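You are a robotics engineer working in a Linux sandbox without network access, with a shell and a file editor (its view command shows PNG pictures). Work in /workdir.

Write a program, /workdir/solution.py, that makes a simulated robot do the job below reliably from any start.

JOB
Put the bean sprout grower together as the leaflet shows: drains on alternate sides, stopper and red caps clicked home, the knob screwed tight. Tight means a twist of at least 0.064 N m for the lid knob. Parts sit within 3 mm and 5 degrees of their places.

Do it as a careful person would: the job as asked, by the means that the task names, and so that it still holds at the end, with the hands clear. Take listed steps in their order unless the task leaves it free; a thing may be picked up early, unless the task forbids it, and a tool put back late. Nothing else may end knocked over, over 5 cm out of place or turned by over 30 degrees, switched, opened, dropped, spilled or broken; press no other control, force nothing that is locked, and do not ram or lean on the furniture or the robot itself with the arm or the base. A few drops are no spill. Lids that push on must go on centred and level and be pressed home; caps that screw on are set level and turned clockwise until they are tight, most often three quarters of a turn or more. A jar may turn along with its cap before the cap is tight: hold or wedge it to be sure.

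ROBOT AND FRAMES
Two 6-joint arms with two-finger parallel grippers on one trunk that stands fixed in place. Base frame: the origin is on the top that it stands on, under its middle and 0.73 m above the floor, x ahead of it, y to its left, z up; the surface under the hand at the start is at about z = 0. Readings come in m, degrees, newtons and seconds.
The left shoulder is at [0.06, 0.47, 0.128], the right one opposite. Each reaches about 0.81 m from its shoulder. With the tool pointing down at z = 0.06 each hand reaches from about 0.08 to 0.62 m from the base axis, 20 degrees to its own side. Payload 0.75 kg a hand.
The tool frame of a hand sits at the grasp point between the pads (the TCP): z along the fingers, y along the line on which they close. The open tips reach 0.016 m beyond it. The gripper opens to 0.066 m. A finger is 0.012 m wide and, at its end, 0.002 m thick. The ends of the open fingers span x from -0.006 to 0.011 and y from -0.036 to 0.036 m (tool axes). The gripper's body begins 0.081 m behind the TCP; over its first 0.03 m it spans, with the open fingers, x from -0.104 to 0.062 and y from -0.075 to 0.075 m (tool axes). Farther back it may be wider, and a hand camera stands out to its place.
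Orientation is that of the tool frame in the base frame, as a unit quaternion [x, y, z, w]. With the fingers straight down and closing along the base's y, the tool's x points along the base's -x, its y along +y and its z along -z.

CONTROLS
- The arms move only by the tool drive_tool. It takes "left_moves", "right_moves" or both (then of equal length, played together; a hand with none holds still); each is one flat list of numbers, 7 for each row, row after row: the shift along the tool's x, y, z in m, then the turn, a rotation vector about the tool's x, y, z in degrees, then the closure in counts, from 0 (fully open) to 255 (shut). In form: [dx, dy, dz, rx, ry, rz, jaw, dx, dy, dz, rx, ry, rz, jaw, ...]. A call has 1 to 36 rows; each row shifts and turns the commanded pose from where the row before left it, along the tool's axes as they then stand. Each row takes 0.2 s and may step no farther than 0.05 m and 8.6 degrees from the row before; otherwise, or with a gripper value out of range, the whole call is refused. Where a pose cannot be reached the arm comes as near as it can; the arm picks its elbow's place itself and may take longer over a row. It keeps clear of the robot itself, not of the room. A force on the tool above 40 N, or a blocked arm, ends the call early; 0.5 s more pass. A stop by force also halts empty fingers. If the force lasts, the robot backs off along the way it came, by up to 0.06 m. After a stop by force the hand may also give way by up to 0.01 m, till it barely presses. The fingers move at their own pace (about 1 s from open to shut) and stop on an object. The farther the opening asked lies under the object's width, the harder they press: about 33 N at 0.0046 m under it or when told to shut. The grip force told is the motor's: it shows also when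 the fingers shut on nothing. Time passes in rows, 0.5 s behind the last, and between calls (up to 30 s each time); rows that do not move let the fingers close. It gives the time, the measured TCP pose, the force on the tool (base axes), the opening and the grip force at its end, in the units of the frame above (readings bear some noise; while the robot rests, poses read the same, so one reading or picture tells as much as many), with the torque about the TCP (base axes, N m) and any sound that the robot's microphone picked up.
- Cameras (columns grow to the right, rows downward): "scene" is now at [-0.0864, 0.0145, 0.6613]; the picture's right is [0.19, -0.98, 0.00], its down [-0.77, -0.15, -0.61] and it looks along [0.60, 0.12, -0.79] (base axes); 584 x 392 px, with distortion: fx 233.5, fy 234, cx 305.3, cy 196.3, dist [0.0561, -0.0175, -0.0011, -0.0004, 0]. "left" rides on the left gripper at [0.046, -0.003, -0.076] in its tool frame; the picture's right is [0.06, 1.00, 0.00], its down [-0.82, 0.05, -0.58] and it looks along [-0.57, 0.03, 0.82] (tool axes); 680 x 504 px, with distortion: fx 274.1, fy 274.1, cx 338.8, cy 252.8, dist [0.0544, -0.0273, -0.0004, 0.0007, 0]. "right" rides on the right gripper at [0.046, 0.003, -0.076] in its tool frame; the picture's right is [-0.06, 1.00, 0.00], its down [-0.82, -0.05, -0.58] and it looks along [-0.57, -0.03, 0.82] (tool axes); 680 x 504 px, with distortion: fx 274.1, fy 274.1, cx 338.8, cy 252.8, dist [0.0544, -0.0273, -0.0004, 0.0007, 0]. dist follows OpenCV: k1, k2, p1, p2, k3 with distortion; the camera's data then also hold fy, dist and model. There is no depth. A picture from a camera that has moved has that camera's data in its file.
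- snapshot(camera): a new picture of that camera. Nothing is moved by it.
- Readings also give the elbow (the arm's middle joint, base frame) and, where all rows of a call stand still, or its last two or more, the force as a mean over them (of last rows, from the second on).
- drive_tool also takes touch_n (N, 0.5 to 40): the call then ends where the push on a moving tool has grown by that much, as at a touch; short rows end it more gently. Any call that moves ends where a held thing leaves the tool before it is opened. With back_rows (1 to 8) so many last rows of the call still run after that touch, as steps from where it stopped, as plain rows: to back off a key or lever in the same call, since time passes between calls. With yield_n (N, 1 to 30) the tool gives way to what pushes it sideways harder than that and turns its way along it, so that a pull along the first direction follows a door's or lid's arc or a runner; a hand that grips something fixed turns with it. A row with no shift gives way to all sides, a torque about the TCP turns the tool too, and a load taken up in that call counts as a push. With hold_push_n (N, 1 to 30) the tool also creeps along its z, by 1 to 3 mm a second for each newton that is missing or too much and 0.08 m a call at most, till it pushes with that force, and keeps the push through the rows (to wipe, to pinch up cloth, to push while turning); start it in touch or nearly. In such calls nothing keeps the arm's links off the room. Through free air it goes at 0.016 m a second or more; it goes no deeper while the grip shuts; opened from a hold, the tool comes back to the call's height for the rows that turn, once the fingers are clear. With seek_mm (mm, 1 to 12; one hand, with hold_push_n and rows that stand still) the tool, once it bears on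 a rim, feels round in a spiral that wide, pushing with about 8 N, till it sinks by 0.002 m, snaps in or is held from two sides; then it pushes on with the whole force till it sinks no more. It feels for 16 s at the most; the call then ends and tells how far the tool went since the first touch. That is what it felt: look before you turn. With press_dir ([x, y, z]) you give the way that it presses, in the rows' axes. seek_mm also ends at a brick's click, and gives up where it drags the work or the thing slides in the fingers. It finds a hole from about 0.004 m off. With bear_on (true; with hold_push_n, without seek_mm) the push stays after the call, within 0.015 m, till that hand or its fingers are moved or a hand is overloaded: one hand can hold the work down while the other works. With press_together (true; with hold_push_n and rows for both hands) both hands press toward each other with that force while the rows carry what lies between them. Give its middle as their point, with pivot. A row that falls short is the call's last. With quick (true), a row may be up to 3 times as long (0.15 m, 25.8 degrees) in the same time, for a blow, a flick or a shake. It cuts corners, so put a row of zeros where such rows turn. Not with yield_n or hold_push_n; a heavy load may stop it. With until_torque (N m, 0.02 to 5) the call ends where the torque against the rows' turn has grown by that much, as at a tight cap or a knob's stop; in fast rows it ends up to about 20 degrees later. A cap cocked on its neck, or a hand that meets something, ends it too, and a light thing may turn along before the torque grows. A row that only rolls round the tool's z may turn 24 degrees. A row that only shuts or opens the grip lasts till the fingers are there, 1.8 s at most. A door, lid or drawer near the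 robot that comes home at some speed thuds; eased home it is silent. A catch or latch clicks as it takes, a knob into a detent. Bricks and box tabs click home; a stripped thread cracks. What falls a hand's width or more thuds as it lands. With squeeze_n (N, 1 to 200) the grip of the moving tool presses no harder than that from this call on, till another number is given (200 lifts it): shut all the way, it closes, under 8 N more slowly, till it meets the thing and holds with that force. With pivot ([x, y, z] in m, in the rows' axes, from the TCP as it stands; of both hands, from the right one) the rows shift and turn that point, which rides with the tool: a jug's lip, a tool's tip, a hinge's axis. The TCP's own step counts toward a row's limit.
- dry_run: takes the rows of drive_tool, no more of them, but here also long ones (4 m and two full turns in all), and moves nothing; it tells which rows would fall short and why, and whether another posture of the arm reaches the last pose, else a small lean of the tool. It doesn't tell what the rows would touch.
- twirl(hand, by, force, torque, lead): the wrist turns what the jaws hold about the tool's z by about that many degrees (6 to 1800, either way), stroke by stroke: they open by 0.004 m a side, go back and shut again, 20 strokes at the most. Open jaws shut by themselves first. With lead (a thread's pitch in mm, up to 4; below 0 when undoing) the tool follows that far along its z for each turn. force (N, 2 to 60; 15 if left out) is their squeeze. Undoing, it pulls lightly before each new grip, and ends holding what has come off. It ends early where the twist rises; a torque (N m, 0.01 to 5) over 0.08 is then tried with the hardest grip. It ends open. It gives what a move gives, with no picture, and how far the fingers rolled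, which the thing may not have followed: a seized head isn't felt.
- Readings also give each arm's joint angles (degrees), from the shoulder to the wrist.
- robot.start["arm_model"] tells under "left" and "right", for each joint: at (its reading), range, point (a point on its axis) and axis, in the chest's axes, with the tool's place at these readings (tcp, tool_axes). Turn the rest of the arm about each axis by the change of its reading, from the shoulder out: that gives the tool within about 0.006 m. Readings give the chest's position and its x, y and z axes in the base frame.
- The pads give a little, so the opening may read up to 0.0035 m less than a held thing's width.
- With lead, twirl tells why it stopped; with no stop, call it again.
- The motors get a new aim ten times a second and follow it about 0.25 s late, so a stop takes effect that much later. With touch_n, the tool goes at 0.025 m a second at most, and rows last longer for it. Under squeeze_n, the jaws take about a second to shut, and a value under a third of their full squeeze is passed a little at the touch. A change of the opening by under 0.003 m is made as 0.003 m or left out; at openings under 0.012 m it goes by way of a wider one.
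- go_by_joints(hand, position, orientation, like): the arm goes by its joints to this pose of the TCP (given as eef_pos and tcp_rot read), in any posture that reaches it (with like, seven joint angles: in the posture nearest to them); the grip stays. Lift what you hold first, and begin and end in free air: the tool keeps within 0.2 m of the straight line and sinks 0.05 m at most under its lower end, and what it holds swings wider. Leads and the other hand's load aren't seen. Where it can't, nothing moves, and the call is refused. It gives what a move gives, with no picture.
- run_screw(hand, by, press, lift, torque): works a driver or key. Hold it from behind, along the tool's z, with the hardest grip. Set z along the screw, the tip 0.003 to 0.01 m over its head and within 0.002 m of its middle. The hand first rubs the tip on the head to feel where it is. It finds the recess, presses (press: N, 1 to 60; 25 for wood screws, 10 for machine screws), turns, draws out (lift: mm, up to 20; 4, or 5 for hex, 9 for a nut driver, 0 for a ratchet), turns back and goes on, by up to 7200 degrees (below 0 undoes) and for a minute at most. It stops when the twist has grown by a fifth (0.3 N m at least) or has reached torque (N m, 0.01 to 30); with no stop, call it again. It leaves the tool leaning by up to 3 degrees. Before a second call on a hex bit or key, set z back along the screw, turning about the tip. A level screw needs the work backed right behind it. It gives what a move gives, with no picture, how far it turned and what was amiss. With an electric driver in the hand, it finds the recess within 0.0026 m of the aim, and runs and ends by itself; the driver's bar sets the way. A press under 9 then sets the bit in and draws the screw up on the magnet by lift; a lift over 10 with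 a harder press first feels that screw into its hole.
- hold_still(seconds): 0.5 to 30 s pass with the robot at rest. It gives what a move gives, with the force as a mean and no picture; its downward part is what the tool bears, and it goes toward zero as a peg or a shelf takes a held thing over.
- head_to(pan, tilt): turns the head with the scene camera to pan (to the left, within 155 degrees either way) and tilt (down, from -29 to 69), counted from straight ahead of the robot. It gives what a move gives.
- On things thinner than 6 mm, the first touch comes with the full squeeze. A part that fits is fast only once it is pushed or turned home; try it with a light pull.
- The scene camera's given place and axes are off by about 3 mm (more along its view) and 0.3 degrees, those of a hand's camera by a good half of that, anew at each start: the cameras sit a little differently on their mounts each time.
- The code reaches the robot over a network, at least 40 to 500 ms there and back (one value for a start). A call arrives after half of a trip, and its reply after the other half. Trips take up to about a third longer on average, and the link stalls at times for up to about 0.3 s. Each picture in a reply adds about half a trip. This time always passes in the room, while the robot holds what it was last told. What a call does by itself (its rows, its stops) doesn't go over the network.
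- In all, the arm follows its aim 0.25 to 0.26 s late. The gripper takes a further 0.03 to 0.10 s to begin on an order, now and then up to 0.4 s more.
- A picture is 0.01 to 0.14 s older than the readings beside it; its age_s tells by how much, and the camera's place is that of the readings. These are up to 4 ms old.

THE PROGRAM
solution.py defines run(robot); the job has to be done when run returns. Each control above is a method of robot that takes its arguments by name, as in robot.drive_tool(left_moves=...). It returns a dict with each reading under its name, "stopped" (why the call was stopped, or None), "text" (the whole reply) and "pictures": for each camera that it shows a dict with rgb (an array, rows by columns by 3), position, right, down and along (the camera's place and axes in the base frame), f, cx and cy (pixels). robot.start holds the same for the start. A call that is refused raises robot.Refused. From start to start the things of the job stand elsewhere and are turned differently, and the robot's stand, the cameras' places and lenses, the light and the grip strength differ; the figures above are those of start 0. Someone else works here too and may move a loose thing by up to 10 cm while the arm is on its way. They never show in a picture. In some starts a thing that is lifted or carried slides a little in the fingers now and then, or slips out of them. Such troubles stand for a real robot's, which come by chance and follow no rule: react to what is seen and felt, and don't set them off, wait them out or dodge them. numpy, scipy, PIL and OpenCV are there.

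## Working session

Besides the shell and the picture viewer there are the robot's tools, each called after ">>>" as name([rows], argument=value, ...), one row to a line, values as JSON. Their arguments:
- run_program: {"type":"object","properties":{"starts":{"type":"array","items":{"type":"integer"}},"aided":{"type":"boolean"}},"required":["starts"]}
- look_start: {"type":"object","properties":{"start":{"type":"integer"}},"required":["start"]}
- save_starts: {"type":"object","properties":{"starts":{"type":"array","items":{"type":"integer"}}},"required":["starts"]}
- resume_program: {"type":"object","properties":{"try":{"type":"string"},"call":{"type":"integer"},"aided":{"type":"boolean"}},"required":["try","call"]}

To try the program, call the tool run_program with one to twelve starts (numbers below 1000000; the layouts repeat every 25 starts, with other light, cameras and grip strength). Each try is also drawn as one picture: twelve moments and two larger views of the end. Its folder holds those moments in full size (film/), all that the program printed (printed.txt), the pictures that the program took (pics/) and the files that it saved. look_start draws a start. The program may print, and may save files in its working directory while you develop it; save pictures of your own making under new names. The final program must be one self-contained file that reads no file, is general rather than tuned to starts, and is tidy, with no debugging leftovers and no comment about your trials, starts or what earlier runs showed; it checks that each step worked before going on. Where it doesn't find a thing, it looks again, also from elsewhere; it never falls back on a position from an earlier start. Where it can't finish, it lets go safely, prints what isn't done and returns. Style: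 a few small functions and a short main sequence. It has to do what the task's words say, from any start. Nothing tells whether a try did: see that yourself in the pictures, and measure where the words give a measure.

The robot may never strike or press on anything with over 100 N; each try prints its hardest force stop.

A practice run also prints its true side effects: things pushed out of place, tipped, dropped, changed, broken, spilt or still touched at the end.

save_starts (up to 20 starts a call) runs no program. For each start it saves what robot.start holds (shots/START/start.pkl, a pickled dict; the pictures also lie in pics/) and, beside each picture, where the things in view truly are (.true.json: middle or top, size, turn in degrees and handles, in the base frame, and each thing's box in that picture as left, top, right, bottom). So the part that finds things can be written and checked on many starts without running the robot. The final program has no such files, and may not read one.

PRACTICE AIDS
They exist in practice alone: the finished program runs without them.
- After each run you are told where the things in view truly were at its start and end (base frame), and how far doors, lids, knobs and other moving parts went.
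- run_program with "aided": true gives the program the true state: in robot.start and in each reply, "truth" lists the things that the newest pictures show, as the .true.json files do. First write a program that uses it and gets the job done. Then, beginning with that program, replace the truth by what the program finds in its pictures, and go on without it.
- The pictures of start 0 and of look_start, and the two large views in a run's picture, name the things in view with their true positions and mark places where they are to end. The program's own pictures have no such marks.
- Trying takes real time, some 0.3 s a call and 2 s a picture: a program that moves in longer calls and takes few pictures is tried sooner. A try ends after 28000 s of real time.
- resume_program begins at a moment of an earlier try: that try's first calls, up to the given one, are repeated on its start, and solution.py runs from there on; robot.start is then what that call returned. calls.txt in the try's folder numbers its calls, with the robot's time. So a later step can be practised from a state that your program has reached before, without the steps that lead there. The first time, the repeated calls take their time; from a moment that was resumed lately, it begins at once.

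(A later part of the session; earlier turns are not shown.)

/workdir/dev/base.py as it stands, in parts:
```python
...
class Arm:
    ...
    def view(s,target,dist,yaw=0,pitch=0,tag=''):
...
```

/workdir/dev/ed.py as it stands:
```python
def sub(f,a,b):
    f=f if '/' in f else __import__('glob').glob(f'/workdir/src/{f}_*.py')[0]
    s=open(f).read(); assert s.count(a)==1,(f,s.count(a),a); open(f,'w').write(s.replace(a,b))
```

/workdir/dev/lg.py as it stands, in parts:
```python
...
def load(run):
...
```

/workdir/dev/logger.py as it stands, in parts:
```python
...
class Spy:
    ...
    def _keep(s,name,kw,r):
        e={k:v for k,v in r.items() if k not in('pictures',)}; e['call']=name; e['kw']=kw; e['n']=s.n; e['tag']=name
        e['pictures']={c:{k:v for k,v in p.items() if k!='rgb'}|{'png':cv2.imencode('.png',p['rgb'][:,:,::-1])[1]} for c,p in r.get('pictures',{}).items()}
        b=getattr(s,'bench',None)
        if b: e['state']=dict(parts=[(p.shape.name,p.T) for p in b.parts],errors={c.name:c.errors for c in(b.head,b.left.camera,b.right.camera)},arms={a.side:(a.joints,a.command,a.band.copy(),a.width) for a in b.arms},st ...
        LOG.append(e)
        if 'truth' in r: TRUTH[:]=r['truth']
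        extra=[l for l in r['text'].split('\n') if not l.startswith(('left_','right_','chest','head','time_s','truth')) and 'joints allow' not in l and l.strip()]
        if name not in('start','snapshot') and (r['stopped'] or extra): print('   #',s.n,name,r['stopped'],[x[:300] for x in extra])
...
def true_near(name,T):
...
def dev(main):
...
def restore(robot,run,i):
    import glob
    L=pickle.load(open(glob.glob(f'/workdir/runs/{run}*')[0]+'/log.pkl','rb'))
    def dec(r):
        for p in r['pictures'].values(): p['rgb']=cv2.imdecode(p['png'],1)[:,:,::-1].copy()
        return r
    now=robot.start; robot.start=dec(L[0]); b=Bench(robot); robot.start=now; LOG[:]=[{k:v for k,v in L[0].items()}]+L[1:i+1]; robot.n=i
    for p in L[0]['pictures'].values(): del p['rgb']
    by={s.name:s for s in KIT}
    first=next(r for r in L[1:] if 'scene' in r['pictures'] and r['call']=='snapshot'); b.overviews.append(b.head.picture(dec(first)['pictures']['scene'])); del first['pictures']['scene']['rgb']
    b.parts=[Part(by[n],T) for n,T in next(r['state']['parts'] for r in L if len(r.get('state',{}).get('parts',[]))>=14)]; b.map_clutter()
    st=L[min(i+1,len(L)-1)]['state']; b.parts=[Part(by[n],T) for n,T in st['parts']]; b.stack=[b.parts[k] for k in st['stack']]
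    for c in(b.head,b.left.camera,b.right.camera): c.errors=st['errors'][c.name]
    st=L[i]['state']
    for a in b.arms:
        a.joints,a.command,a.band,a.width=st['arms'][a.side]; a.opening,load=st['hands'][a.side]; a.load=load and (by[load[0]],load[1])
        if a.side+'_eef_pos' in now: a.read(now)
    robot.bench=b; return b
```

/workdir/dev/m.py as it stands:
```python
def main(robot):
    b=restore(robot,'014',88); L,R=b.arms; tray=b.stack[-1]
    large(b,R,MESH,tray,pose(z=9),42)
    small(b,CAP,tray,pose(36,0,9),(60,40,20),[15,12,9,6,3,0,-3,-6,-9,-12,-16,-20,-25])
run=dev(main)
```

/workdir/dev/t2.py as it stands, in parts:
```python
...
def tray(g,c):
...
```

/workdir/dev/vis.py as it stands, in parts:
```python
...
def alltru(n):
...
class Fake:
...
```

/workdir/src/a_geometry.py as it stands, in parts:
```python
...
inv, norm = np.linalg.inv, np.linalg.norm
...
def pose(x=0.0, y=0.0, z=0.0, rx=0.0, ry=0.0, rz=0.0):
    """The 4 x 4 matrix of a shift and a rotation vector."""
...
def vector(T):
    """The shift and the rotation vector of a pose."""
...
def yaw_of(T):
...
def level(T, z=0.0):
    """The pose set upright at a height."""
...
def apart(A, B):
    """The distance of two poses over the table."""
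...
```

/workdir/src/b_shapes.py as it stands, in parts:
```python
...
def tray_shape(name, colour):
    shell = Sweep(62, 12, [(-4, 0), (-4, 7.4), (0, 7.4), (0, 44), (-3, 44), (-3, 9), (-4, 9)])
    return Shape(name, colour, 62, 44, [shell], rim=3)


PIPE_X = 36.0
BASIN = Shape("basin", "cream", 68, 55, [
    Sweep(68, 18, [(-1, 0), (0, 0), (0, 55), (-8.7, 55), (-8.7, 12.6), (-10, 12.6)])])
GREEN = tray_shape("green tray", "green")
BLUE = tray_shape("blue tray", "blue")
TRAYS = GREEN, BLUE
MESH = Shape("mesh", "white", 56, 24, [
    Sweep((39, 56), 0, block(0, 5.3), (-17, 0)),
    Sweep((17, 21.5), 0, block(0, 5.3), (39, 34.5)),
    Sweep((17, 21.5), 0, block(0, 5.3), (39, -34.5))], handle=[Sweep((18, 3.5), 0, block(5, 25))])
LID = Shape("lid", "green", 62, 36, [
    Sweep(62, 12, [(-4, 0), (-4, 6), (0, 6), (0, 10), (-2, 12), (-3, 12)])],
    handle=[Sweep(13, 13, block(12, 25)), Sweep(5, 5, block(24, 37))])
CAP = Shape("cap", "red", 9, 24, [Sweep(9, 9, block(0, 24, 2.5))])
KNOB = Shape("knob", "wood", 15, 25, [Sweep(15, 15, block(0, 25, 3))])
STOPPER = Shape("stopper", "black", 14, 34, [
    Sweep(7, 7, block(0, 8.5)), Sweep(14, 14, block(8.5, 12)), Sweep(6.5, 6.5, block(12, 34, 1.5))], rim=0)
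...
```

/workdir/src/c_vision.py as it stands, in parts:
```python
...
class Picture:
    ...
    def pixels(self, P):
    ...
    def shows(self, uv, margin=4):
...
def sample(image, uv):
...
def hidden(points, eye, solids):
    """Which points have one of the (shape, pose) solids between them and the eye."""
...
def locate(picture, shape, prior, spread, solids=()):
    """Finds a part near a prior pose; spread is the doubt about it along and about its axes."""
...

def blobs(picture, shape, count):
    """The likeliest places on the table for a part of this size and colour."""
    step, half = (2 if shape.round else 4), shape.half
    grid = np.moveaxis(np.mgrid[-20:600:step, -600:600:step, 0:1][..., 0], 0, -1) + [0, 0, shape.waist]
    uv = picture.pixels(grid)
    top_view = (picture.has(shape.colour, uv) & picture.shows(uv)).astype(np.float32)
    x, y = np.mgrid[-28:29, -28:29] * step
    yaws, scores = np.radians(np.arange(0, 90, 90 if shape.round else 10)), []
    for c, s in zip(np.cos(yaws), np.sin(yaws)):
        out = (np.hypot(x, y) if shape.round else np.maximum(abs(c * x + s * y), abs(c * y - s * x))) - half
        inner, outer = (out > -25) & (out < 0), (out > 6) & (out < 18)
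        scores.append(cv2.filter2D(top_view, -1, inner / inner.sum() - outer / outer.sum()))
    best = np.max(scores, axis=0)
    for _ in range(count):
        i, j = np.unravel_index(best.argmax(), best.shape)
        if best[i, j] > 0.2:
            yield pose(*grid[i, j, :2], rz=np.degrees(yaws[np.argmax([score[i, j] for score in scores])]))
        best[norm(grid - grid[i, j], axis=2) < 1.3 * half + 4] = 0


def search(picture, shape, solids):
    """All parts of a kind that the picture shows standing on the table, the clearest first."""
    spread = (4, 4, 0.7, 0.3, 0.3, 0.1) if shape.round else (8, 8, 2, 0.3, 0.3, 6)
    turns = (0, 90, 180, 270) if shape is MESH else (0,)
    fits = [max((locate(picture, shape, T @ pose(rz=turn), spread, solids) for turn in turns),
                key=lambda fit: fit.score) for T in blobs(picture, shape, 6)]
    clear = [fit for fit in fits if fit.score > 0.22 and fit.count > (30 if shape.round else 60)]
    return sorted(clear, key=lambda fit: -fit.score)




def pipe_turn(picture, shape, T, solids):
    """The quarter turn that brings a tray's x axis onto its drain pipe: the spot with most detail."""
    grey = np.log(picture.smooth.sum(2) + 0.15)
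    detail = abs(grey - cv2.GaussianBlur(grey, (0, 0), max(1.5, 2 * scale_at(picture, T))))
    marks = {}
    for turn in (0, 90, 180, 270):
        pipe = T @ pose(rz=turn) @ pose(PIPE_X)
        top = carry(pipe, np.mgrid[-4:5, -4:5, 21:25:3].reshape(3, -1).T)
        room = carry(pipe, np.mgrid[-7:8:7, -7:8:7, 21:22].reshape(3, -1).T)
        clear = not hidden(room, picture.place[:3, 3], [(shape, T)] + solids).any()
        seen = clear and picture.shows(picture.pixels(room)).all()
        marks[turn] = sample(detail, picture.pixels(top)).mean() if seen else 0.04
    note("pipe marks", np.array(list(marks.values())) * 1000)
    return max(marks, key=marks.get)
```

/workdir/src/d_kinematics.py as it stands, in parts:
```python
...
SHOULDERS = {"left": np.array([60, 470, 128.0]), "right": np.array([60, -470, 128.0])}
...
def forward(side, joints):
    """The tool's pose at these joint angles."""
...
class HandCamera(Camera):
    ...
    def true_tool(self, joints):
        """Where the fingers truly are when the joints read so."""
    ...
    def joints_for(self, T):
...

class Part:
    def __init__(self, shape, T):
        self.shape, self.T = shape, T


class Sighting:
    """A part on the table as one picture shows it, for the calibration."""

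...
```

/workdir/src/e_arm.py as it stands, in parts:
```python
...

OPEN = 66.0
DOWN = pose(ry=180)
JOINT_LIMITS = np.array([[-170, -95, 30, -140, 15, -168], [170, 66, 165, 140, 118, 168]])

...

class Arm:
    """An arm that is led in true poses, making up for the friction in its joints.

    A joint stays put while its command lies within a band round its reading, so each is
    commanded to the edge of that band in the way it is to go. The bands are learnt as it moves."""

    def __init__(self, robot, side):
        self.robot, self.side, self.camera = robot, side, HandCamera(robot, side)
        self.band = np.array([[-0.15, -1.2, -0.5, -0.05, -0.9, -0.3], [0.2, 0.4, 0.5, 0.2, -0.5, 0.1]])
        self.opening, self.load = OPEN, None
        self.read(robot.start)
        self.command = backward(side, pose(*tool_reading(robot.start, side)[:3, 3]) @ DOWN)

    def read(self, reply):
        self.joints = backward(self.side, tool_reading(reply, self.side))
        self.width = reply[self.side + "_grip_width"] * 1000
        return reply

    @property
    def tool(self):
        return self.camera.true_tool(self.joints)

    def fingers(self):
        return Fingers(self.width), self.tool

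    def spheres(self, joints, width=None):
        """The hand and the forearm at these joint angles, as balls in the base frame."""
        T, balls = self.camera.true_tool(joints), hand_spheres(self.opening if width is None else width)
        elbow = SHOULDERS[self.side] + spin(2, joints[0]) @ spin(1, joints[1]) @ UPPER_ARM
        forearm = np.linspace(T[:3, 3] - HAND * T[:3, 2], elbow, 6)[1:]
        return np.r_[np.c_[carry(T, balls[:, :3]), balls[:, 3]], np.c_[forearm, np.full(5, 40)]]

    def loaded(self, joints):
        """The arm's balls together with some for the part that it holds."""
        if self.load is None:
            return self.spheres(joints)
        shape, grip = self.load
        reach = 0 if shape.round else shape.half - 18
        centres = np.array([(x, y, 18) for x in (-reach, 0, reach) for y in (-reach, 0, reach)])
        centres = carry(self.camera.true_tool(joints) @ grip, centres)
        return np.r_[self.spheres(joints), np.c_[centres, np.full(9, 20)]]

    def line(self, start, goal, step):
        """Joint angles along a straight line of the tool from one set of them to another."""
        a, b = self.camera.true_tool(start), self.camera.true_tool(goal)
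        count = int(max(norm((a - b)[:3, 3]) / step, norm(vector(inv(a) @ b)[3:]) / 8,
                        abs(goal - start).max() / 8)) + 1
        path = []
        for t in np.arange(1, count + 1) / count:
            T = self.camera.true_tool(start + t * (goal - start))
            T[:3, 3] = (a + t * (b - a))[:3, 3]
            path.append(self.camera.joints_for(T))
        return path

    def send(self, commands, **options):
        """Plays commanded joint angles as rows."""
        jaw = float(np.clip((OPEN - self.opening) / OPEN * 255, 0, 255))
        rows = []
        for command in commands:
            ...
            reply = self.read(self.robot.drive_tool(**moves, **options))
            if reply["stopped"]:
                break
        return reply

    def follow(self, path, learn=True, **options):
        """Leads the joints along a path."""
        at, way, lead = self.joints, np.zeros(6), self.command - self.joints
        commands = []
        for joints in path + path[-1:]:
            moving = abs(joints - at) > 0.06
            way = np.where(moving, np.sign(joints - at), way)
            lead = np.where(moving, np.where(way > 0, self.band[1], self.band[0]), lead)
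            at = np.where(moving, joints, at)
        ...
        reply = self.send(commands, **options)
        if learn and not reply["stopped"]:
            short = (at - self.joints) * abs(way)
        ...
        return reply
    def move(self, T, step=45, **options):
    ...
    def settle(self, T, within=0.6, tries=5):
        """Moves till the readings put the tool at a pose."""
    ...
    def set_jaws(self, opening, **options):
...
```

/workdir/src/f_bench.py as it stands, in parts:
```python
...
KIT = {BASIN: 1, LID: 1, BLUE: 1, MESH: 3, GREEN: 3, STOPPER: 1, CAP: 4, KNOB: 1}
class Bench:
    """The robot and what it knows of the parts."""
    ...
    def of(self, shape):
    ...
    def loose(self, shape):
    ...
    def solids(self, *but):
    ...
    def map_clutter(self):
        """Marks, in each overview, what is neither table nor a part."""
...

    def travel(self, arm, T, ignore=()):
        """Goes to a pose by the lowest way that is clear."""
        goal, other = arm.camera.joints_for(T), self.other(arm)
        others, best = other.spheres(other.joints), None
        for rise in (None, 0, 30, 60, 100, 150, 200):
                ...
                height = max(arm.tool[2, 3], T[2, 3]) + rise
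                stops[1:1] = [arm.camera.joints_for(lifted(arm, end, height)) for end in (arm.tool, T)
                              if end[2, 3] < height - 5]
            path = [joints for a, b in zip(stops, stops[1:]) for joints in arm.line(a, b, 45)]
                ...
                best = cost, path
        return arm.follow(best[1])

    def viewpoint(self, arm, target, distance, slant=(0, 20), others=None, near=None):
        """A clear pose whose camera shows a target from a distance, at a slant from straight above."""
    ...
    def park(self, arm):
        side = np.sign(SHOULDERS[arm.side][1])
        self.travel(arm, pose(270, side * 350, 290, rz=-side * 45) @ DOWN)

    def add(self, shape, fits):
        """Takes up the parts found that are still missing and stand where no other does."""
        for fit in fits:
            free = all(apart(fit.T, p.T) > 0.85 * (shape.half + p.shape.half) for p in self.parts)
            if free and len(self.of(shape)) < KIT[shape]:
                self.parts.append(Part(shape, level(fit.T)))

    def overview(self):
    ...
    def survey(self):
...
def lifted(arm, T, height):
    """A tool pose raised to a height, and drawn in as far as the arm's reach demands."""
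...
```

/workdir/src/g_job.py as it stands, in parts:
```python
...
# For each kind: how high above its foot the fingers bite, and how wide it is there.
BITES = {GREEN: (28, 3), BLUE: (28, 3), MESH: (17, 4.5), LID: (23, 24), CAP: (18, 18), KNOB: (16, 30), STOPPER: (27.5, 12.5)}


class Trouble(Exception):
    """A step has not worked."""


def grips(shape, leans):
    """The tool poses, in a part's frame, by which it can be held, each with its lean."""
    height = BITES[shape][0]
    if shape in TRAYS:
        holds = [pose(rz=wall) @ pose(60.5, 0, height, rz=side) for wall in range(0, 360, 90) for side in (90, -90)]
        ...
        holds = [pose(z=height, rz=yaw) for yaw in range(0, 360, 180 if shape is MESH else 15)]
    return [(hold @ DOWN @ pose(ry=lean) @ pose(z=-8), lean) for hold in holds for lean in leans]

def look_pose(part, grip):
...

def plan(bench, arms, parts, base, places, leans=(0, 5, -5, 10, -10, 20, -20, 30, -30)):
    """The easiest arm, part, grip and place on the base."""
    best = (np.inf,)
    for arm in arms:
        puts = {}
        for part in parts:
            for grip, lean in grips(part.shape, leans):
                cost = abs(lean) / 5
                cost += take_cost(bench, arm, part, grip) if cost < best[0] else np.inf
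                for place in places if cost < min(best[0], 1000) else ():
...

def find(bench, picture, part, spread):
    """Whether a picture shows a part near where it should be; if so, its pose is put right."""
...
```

```bash
cd /workdir/dev; python3 - <<'E'
from ed import sub
# ---- vision: search at a height
sub('c','''def blobs(picture, shape, count):
    """The likeliest places on the table for a part of this size and colour."""''','''def blobs(picture, shape, z, count=6):
    """The likeliest places for a part of this size and colour that stands at a height."""''')
sub('c',"+ [0, 0, shape.waist]","+ [0, 0, z + shape.waist]")
sub('c',"yield pose(*grid[i, j, :2], rz=","yield pose(*grid[i, j, :2], z, rz=")
sub('c','''def search(picture, shape, solids):
    """All parts of a kind that the picture shows standing on the table, the clearest first."""''','''def search(picture, shape, solids, z=0.0):
    """All parts of a kind that the picture shows standing at a height, the clearest first."""''')
sub('c',"blobs(picture, shape, 6)]","blobs(picture, shape, z)]")
sub('c','''    """The quarter turn that brings a tray's x axis onto its drain pipe: the spot with most detail."""''','''    """The quarter turn that brings a tray's x axis onto its drain pipe, if one spot stands out."""''')
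sub('c','''        clear = not hidden(room, picture.place[:3, 3], [(shape, T)] + solids).any()
        seen = clear and picture.shows(picture.pixels(room)).all()
        marks[turn] = sample(detail, picture.pixels(top)).mean() if seen else 0.04
    note("pipe marks", np.array(list(marks.values())) * 1000)
    return max(marks, key=marks.get)''','''        if not hidden(room, picture.place[:3, 3], [(shape, T)] + solids).any():
            marks[turn] = sample(detail, picture.pixels(top)).mean()
    note("  pipe marks", {k: int(v * 1000) for k, v in marks.items()})
    ranked = sorted(marks, key=marks.get, reverse=True)
    if len(ranked) > 2 and marks[ranked[0]] > max(0.035, 1.6 * marks[ranked[1]]):
        return ranked[0]
    return None''')
sub('b',"(-4, 7.4), (0, 7.4), (0, 44), (-3, 44), (-3, 9), (-4, 9)]","(-4, 7), (0, 7), (0, 44), (-3, 44), (-3, 8), (-4, 8)]")
sub('b',"PIPE_X = 36.0","PIPE_X, FLOOR, NESTING = 36.0, 8.0, 6.0")
sub('d','''class Part:
    def __init__(self, shape, T):
        self.shape, self.T = shape, T
''','''class Part:
    """A part, its pose as last seen and the height of what it stands on."""

    def __init__(self, shape, T):
        self.shape, self.T, self.z = shape, T, 0.0
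        self.drain_known = False
''')
# ---- arm
sub('e','''OPEN = 66.0
''','''OPEN = 66.0
SHOULDER, WRIST = np.eye(6)[1], np.eye(6)[3:]
''')
sub('e','''class Arm:
''','''class Trouble(Exception):
    """A step has not worked."""


class Arm:
''')
sub('e',"path.append(self.camera.joints_for(T))","path.append(np.clip(self.camera.joints_for(T), JOINT_LIMITS[0] - 5, JOINT_LIMITS[1] + 5))")
sub('e','''            if reply["stopped"]:
                break
        return reply
''','''            if reply["stopped"]:
                self.rest()
                raise Trouble(f"the {self.side} arm was stopped ({reply['stopped']})")
        return reply

    def rest(self):
        """Commands the arm to where it is, after a call that has left its command elsewhere."""
        T = forward(self.side, self.joints)
        self.command = self.joints
        self.read(self.robot.go_by_joints(hand=self.side, position=(T[:3, 3] / 1000).tolist(),
                                          orientation=Rotation.from_matrix(T[:3, :3]).as_quat().tolist()))
''')
sub('e','''        if learn and not reply["stopped"]:''','''        if learn:''')
s=open('/workdir/src/e_arm.py').read()
s+='''
    @property
    def carried(self):
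        """The pose of the part in the hand."""
        return self.tool @ self.load[1]

    def holding_at(self, T):
        """The tool pose that holds the load at a pose."""
        return T @ inv(self.load[1])

    def swung(self, joints, z):
        """The joint angles after the shoulder alone has brought the load to a height."""
        for _ in range(3):
            at = (self.camera.true_tool(joints) @ self.load[1])[:3, 3]
            joints = joints + SHOULDER * np.degrees((at[2] - z) / norm((at - SHOULDERS[self.side])[:2]))
        return joints

    def landing(self, joints, goal):
        """How the load would miss a goal if the shoulder alone lowered it."""
        return vector(inv(goal) @ self.camera.true_tool(self.swung(joints, goal[2, 3])) @ self.load[1])

    def poised(self, goal, gap):
        """The joint angles that hold the load a gap over a goal, a swing of the shoulder away."""
        return self.swung(self.camera.joints_for(self.holding_at(goal)), goal[2, 3] + gap)

    def aim(self, goal, gap, within):
        """Brings the load's landing onto a goal, by the wrist alone when little is left to do."""
        for _ in range(8):
            miss = self.landing(self.joints, goal)
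            note("    aim", miss, "gap %.1f" % (self.carried[2, 3] - goal[2, 3]))
            if (abs(miss) < within).all():
                return
            if norm(miss[:2]) > 3.5 or (abs(miss[3:5]) > within[3:5]).any():
                self.follow(self.line(self.joints, self.poised(goal, gap + 2), 10))
            else:
                slopes = np.transpose([self.landing(self.joints + turn, goal) - miss for turn in WRIST])
                wanted = -miss * (abs(miss) > 0.6 * within)
                self.follow([self.joints + np.linalg.solve(slopes[[0, 1, 5]], wanted[[0, 1, 5]]) @ WRIST])

    def sink(self, z):
        """Lowers the load by the shoulder alone, so that the other joints add no error."""
        goal = self.swung(self.joints, z)
        count = int(abs(self.carried[2, 3] - z) / 3) + 1
        return self.follow(list(np.linspace(self.joints, goal, count + 1)[1:]), learn=False)
'''
open('/workdir/src/e_arm.py','w').write(s)
# ---- bench
sub('f','''    def travel(self, arm, T, ignore=()):
        """Goes to a pose by the lowest way that is clear."""
        goal, other = arm.camera.joints_for(T), self.other(arm)
''','''    def travel(self, arm, T, ignore=(), descent=0):
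        """Goes to a pose by the lowest way that is clear, which may end in a slow descent."""
        end, T = arm.camera.joints_for(T), lifted(arm, T, T[2, 3] + descent) if descent else T
        goal, other = arm.camera.joints_for(T), self.other(arm)
''')
sub('f','''[arm.camera.joints_for(lifted(arm, end, height)) for end in (arm.tool, T)
                              if end[2, 3] < height - 5]''','''[arm.camera.joints_for(lifted(arm, U, height)) for U in (arm.tool, T)
                              if U[2, 3] < height - 5]''')
sub('f','''        return arm.follow(best[1])
''','''        note("  travel", arm.side, len(best[1]), "cost %.1f" % (best[0] - len(best[1]) / 4))
        return arm.follow(best[1] + (arm.line(goal, end, 8) if descent else []))
''')
sub('f','''        side = np.sign(SHOULDERS[arm.side][1])
        self.travel(arm, pose(270, side * 350, 290, rz=-side * 45) @ DOWN)
''','''        """Takes an arm out of the other's way and of the scene camera's view."""
        side = np.sign(SHOULDERS[arm.side][1])
        T = pose(270, side * 350, 290, rz=-side * 45) @ DOWN
        if norm((arm.tool - T)[:3, 3]) > 40:
            self.travel(arm, T)
''')
sub('f','''    def add(self, shape, fits):
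        """Takes up the parts found that are still missing and stand where no other does."""
        for fit in fits:
            free = all(apart(fit.T, p.T) > 0.85 * (shape.half + p.shape.half) for p in self.parts)
            if free and len(self.of(shape)) < KIT[shape]:
                self.parts.append(Part(shape, level(fit.T)))
''','''    def vacant(self, shape, T, ignore=()):
        """Whether no known part stands where one of this kind is seen."""
        return all(apart(T, p.T) > 0.85 * (shape.half + p.shape.half) for p in self.parts if p not in ignore)

    def add(self, shape, fits):
        """Takes up the parts found that are still missing."""
        for fit in fits:
            if self.vacant(shape, fit.T) and len(self.of(shape)) < KIT[shape]:
                self.parts.append(Part(shape, level(fit.T)))

    def views(self, around):
        """Pictures of ever more of the table: near a place, from the head, then patch by patch."""
        spots = [(x, y, 0) for x in (420, 230) for y in (0, 170, -170, 340, -340)]
        spots = [around, None] + sorted(spots, key=lambda spot: norm(spot - around))
        for spot in spots:
            free = [arm for arm in self.arms if arm.load is None]
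            arm = None if spot is None else min(free, key=lambda a: norm(SHOULDERS[a.side] - spot))
            for idle in self.arms:
                if idle is not arm:
                    self.park(idle)
            if arm is None:
                yield self.head.picture()
            else:
                arm.opening = OPEN
                self.travel(arm, self.viewpoint(arm, spot, 290, (0, 30)))
                yield arm.camera.picture()

    def hunt(self, shape, around, z=0.0, ignore=()):
        """The pose of a part of this kind that stands where none is known."""
        for picture in self.views(np.r_[around[:2], z]):
            for fit in search(picture, shape, self.solids(*ignore), z):
                if self.vacant(shape, fit.T, ignore):
                    note("  hunted", shape.name, vector(fit.T), "score %.2f" % fit.score)
                    return level(fit.T, z)
        raise Trouble(f"the {shape.name} is not to be seen")
''')
s=open('/workdir/src/g_job.py').read()
head=s[:s.index('def find(')].replace('''class Trouble(Exception):
    """A step has not worked."""


''','')
head=head.replace('''def plan(bench, arms, parts, base, places, leans=(0, 5, -5, 10, -10, 20, -20, 30, -30)):
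    """The easiest arm, part, grip and place on the base."""
    best = (np.inf,)
    for arm in arms:
        puts = {}
        for part in parts:
            for grip, lean in grips(part.shape, leans):
                cost = abs(lean) / 5
''','''def plan(bench, parts, base, place):
    """The easiest arm, part, grip and place on the base. Parts near the stack go first."""
    places = [place @ pose(rz=turn) for turn in range(0, 360, 15 if parts[0].shape.round else 360)]
    best = (np.inf,)
    for arm in bench.arms:
        puts = {}
        for part in sorted(parts, key=lambda p: apart(p.T, base.T)):
            for grip, lean in grips(part.shape):
                cost = abs(lean) / 5 + min(apart(part.T, base.T), 200) / 10
''').replace("def grips(shape, leans):","def grips(shape):").replace("for hold in holds for lean in leans]","for lean in LEANS for hold in holds]").replace("\n\n\ndef grips","\nLEANS = 0, 5, -5, 10, -10, 15, -15, 20, -20, 30, -30\n\n\ndef grips")
open('/workdir/src/g_job.py','w').write(head+'''def find(bench, picture, part, prior, spread):
    """Whether a picture shows a part near a pose; if so, the part's pose is put right."""
    fit = locate(picture, part.shape, prior, spread, bench.solids(part))
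    note("  find", part.shape.name, vector(inv(prior) @ fit.T), "share %.2f count %d score %.2f" % (fit.share, fit.count, fit.score))
    found = fit.share > 0.55 and fit.count > 20
    if found:
        part.T = fit.T
    return found


def find_standing(bench, picture, part):
    spread = (4, 4, 0.7, 0.3, 0.3, 0.01) if part.shape.round else (4, 4, 2, 0.7, 0.7, 2)
    return find(bench, picture, part, level(part.T, part.z), spread)


def replace(bench, part):
    """Searches for a loose part that is not where it was."""
    bench.parts.remove(part)
    bench.parts.append(Part(part.shape, bench.hunt(part.shape, part.T[:3, 3])))


def find_drain(bench, arm, tray):
    """Looks into a tray from above to see on which side its drain pipe stands."""
    near = arm.joints + 100 * WRIST[2] * -np.sign(arm.joints[5])
    bench.travel(arm, bench.viewpoint(arm, tray.T[:3, 3] + (0, 0, 20), 190, (0, 12), near=near))
    picture = arm.camera.picture()
    if not find_standing(bench, picture, tray):
        return replace(bench, tray)
    turn = pipe_turn(picture, tray.shape, tray.T, bench.solids(tray))
    if turn is not None:
        tray.T, tray.drain_known = tray.T @ pose(rz=turn), True


def look_at(bench, arm, part, grip):
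    """Goes over a part and looks. True if it lies as was thought."""
    thought = part.T
    bench.travel(arm, look_pose(part, grip))
    if not find_standing(bench, arm.camera.picture(), part):
        replace(bench, part)
        return False
    return apart(part.T, thought) < 10 and abs(yaw_of(inv(thought) @ part.T)) < 8


def holds(arm, shape):
    """Whether the fingers stand as far apart as they do on a part."""
    width = BITES[shape][1]
    return abs(arm.width - width) < 1.2 + 0.1 * width


def take(bench, arm, part, grip):
    """Picks up a part that the hand has just looked at."""
    T = level(part.T, part.T[2, 3]) @ grip
    arm.opening = BITES[part.shape][1] + 19
    arm.move(pose(z=25) @ T, 20)
    arm.move(pose(z=1) @ T, 6)
    arm.settle(T, 2, 3)
    note("  at grip", vector(inv(T) @ arm.tool))
    arm.set_jaws(0)
    note("  closed", arm.width)
    arm.load = part.shape, inv(arm.tool) @ part.T
    arm.move(pose(z=30) @ arm.tool, 15)
    if not holds(arm, part.shape):
        raise Trouble(f"the {part.shape.name} is not in the fingers")


def fetch(bench, shape, base, place):
    """Picks up a part of a kind so that it can be put in a place on the base."""
    for _ in range(8):
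        while len(bench.of(shape)) < KIT[shape] and not bench.loose(shape):
            bench.parts.append(Part(shape, bench.hunt(shape, base.T[:3, 3] + (120, 0, 0))))
        arm, part, grip, turned = plan(bench, bench.loose(shape), base, place)
        bench.park(bench.other(arm))
        arm.opening = OPEN
        if shape in TRAYS and not part.drain_known:
            find_drain(bench, arm, part)
        elif look_at(bench, arm, part, grip):
            take(bench, arm, part, grip)
            return arm, part, turned
    raise Trouble(f"no {shape.name} is seen well enough to be taken")


# ---------------------------------------------------------------- placing parts

# For each kind: how high over its seat it first meets the part below.
ENTRIES = {GREEN: 6, BLUE: 6, LID: 6, MESH: 36, STOPPER: 9.5, CAP: 16, KNOB: 12}
GAP = 6
FINE = np.array([0.6, 0.6, 9, 1.2, 1.2, 0.45])


def find_base(bench, picture, base):
    """Whether a picture shows the top of the stack where it was; if not, it is searched for."""
    before = level(base.T, base.z)
    found = find_standing(bench, picture, base)
    if not found:
        T = bench.hunt(base.shape, base.T[:3, 3], base.z, bench.stack)
        base.T = T @ pose(rz=90 * round(yaw_of(inv(T) @ before) / 90))
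    for part in bench.stack:
        if part is not base:
            part.T = level(base.T, base.z) @ inv(before) @ part.T
    return found


def watch(bench, arm, picture, part):
    """Sees how a part lies in the hand."""
    spread = (2, 2, 1, 2, 2, 0.01) if part.shape.round else (3, 3, 3, 2, 2, 2)
    if not (holds(arm, part.shape) and any(find(bench, picture, part, arm.carried, np.multiply(spread, k)) for k in (1, 3))):
        raise Trouble(f"the {part.shape.name} is not seen in the hand")
    arm.load = part.shape, inv(arm.tool) @ part.T


def go_over(bench, arm, part, entry, gap):
    bench.travel(arm, arm.camera.true_tool(arm.poised(entry, gap)), [part], descent=24)


def let_go(arm):
    arm.set_jaws(arm.width + 12)
    arm.load = None
    arm.move(pose(z=50) @ arm.tool, 15)


def post_watcher(bench, arm, base, place):
    """Has the free hand's camera look at the top of the stack, clear of where the other will work."""
    watcher = bench.other(arm)
    for _ in range(3):
        goal = base.T @ place
        room = np.vstack([arm.spheres(arm.camera.joints_for(arm.holding_at(pose(z=z) @ goal))) for z in (0, 40, 80)])
        watcher.opening = OPEN
        target = base.T[:3, 3] + (0, 0, base.shape.height + 10)
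        bench.travel(watcher, bench.viewpoint(watcher, target, 240, (40, 55), others=room))
        if find_base(bench, watcher.camera.picture(), base):
            return watcher
    raise Trouble("the stack is not seen well")


def sits(part, goal, within=1.6):
    miss = vector(inv(goal) @ part.T)
    note("  sits", miss, true_near(part.shape, part.T))
    return norm(miss[:2]) < 4 and abs(miss[2]) < within and norm(miss[3:5]) < within and abs(miss[5]) < 4


def nest(bench, arm, part, base, place):
    """Lowers a tray, mesh or lid into the top of the stack while the other hand's camera watches."""
    watcher = post_watcher(bench, arm, base, place)
    goal = base.T @ place
    entry, inside = (goal @ pose(z=ENTRIES[part.shape] - depth) for depth in (0, NESTING))
    go_over(bench, arm, part, entry, GAP + 2)
    for _ in range(6):
        for _ in range(4):
            watch(bench, arm, watcher.camera.picture(), part)
            if (abs(arm.landing(arm.joints, entry)) < 1.3 * FINE).all():
                break
            arm.aim(entry, GAP, FINE)
        note("  landing", arm.landing(arm.joints, entry), true_near(part.shape, part.T), true_near(base.shape, base.T))
        arm.sink(inside[2, 3] - 3)
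        find(bench, watcher.camera.picture(), part, arm.carried, (2, 2, 3, 3, 3, 1))
        miss = vector(inv(inside) @ part.T)
        note("  sunk", miss, vector(inv(inside) @ arm.carried))
        if miss[2] < 1.6 and norm(miss[3:5]) < 2:
            break
        arm.follow(arm.line(arm.joints, arm.poised(entry, GAP + 4), 6))
    else:
        raise Trouble(f"the {part.shape.name} does not go in")
    if part.shape is MESH:
        arm.move(arm.holding_at(goal @ pose(z=-2)), 5, learn=False)
        note("  down", vector(inv(goal) @ arm.carried))
    let_go(arm)
    bench.park(arm)
    if not (find(bench, watcher.camera.picture(), part, goal, (2, 2, 2, 2, 2, 2)) and sits(part, goal)):
        raise Trouble(f"the {part.shape.name} does not sit")


def slip_on(bench, arm, part, base, place):
    """Brings a small part into its hole or onto its peg, by the camera of the hand that holds it."""
    rise = pose(z=ENTRIES[part.shape])
    for _ in range(3):
        go_over(bench, arm, part, base.T @ place @ rise, 45)
        picture = arm.camera.picture()
        watch(bench, arm, picture, part)
        if find_base(bench, picture, base):
            break
    for _ in range(5):
        arm.follow(arm.line(arm.joints, arm.poised(base.T @ place @ rise, GAP + 2), 8))
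        find_base(bench, arm.camera.picture(), base)
        goal = base.T @ place
        arm.aim(goal @ rise, GAP, FINE * (1, 1, 1, 1.3, 1.3, 9))
        note("  landing", arm.landing(arm.joints, goal @ rise), true_near(part.shape, arm.carried), true_near(base.shape, base.T))
        arm.sink((goal @ rise)[2, 3] - 8)
        arm.move(arm.holding_at(goal @ pose(z=-2)), 4, learn=False)
        note("  sunk", vector(inv(goal) @ arm.carried))
        if (arm.carried - goal)[2, 3] < ENTRIES[part.shape] - 4:
            return
    raise Trouble(f"the {part.shape.name} does not go on")


def click_home(bench, arm, part, base, place):
    """Fits the stopper or a cap and pushes ever harder till it snaps in."""
    slip_on(bench, arm, part, base, place)
    start = arm.tool
    for depth in range(7, 36, 4):
        reply = arm.move(pose(z=-depth) @ start, 2.5, learn=False) if depth == 7 else arm.send([arm.camera.joints_for(pose(z=-depth) @ start) + lead] * 2)
        lead = arm.command - arm.camera.joints_for(pose(z=-depth) @ start)
        note("  push", depth, vector(inv(base.T @ place) @ arm.carried), reply[arm.side + "_contact_force"])
        if "snap" in reply["text"] or "click" in reply["text"]:
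            arm.send([arm.joints + arm.band.mean(0)])
            let_go(arm)
            return
    raise Trouble(f"the {part.shape.name} does not snap in")


def put(bench, shape, base, place, fit):
    """Takes a part of a kind and fits it in a place on the base."""
    note("=====", shape.name, bench.robot.n)
    arm, part, turned = fetch(bench, shape, base, place)
    fit(bench, arm, part, base, turned)
    part.T, part.z = base.T @ turned, base.z + place[2, 3]
    bench.stack.append(part)
    return part


def facing(T):
    """A square part's pose, counted so that its x points to the robot's right."""
    return T @ pose(rz=90 * round((-90 - yaw_of(T)) / 90))


def assemble(bench):
    top = bench.of(BASIN)[0]
    top.T, bench.stack = facing(top.T), [top]
    put(bench, STOPPER, top, pose(z=3), click_home)
    for shape, turn in ((GREEN, 0), (GREEN, 180), (GREEN, 180), (BLUE, 180)):
        top = put(bench, shape, top, pose(z=top.shape.height - NESTING, rz=turn), nest)
        if shape is GREEN:
            put(bench, MESH, top, pose(z=FLOOR), nest)
        put(bench, CAP, top, pose(PIPE_X, 0, FLOOR), click_home)
    for lid in bench.of(LID):
        lid.T = facing(lid.T)
    top = put(bench, LID, top, pose(z=top.shape.height - NESTING, rz=180), nest)
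''')
sub('g',"BITES = {GREEN: (28, 3), BLUE: (28, 3), MESH: (17, 4.5), LID: (23, 24), CAP: (18, 18), KNOB: (16, 30), STOPPER: (27.5, 12.5)}",
"BITES = {GREEN: (28, 2.2), BLUE: (28, 2.2), MESH: (17, 4.7), LID: (23, 22), CAP: (18, 16), KNOB: (16, 28), STOPPER: (27, 11)}")
s=open('logger.py').read()
s=s.replace("stack=[b.parts.index(p)","zs=[(p.z,p.drain_known) for p in b.parts],stack=[b.parts.index(p)").replace("    for c in(b.head,b.left.camera,b.right.camera): c.errors=st","    for p,z in zip(b.parts,st['zs']): p.z,p.drain_known=z\n    for c in(b.head,b.left.camera,b.right.camera): c.errors=st")
open('logger.py','w').write(s)
open('m.py','w').write('''def main(robot):
    b=robot.bench=Bench(robot); b.survey(); assemble(b)
    print('DONE',robot.n)
    for a in b.arms: b.park(a)
run=dev(main)
''')
E
echo "def true_near(*a): pass" >> vis.py; python3 build.py logger.py m.py
cat > p1.py <<'E'
from vis import *
import builtins
for n in [int(a) for a in sys.argv[1:]] or range(25):
    rb=Fake(start(n)); b=Bench(rb); b.parts=[Part(s,T) for s,T in alltru(n)]; b.map_clutter()
    top=b.of(BASIN)[0]; b.stack=[top]; out=[]; t0=time.process_time()
    def note(*a):
        if a[0]=='plan': out.append('%s%.0f/%d'%(a[2][0],a[1]-min(apart(pose(*a[3][:3]),top.T),200)/10,round(a[6])))
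    def put(shape,base,place):
        try: arm,part,grip,turned=plan(b,b.loose(shape),base,place)
        except Trouble: out.append('FAIL'); part=b.loose(shape)[0]; turned=place
        out[-1]=shape.name[0].upper()+':'+out[-1]
        part.T=base.T@turned; b.stack.append(part); return part
    put(STOPPER,top,pose(z=3))
    for shape,turn in((GREEN,0),(GREEN,180),(GREEN,180),(BLUE,180)):
        top=put(shape,top,pose(z=top.shape.height-6,rz=turn))
        if shape is GREEN: put(MESH,top,pose(z=8))
        put(CAP,top,pose(36,0,8))
    top=put(LID,top,pose(z=38,rz=180)); put(KNOB,top,pose(z=24))
    print(n,*out,'%.0fs'%(time.process_time()-t0),flush=True)
E
python3 p1.py 0 1 2 3 4 5 6 7 8 9 10 11 12 > p1a.txt & python3 p1.py 13 14 15 16 17 18 19 20 21 22 23 24 > p1b.txt; wait; cat p1a.txt p1b.txt
```

```text
1360 linesTraceback (most recent call last):
  File "/workdir/dev/p1.py", line 13, in <module>
    put(STOPPER,top,pose(z=3))
    ~~~^^^^^^^^^^^^^^^^^^^^^^^
  File "/workdir/dev/p1.py", line 11, in put
    out[-1]=shape.name[0].upper()+':'+out[-1]
                                      ~~~^^^^
IndexError: list index out of range
Traceback (most recent call last):
  File "/workdir/dev/p1.py", line 13, in <module>
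    put(STOPPER,top,pose(z=3))
    ~~~^^^^^^^^^^^^^^^^^^^^^^^
  File "/workdir/dev/p1.py", line 11, in put
    out[-1]=shape.name[0].upper()+':'+out[-1]
                                      ~~~^^^^
IndexError: list index out of range
```

```bash
cd /workdir; ls dev src runs; wc -l src/*.py
```

```text
dev:
base.py
build.py
c1.py
c2.py
c3.py
c4.py
c5.py
c6.py
cal006.pkl
cal5.pkl
camL.pkl
camR.pkl
ed.py
geo.py
kin.py
lg.py
logger.py
m.py
p1.py
p1a.txt
p1b.txt
places.pkl
t1.py
t10.py
t11.py
t2.py
t3.py
t4.py
t5.py
t6.py
t7.py
t8.py
t9.py
v1.py
v10.py
v11.py
v12.py
v13.py
v14.py
v15.py
v2.py
v3.py
v4.py
v5.pkl
v5.py
v6.py
v7.py
v8.py
v9.py
vis.py
x1.py
x2.py
x3.py

runs:
002_start1
004_start4
005_start4
006_start4
007_start4
008_start4
009_start4
010_start4
011_start4
012_start4
013_start4
014_start4
015_start4

src:
a_geometry.py
b_shapes.py
c_vision.py
d_kinematics.py
e_arm.py
f_bench.py
g_job.py
   52 src/a_geometry.py
  153 src/b_shapes.py
  295 src/c_vision.py
  142 src/d_kinematics.py
  177 src/e_arm.py
  192 src/f_bench.py
  291 src/g_job.py
 1302 total
```

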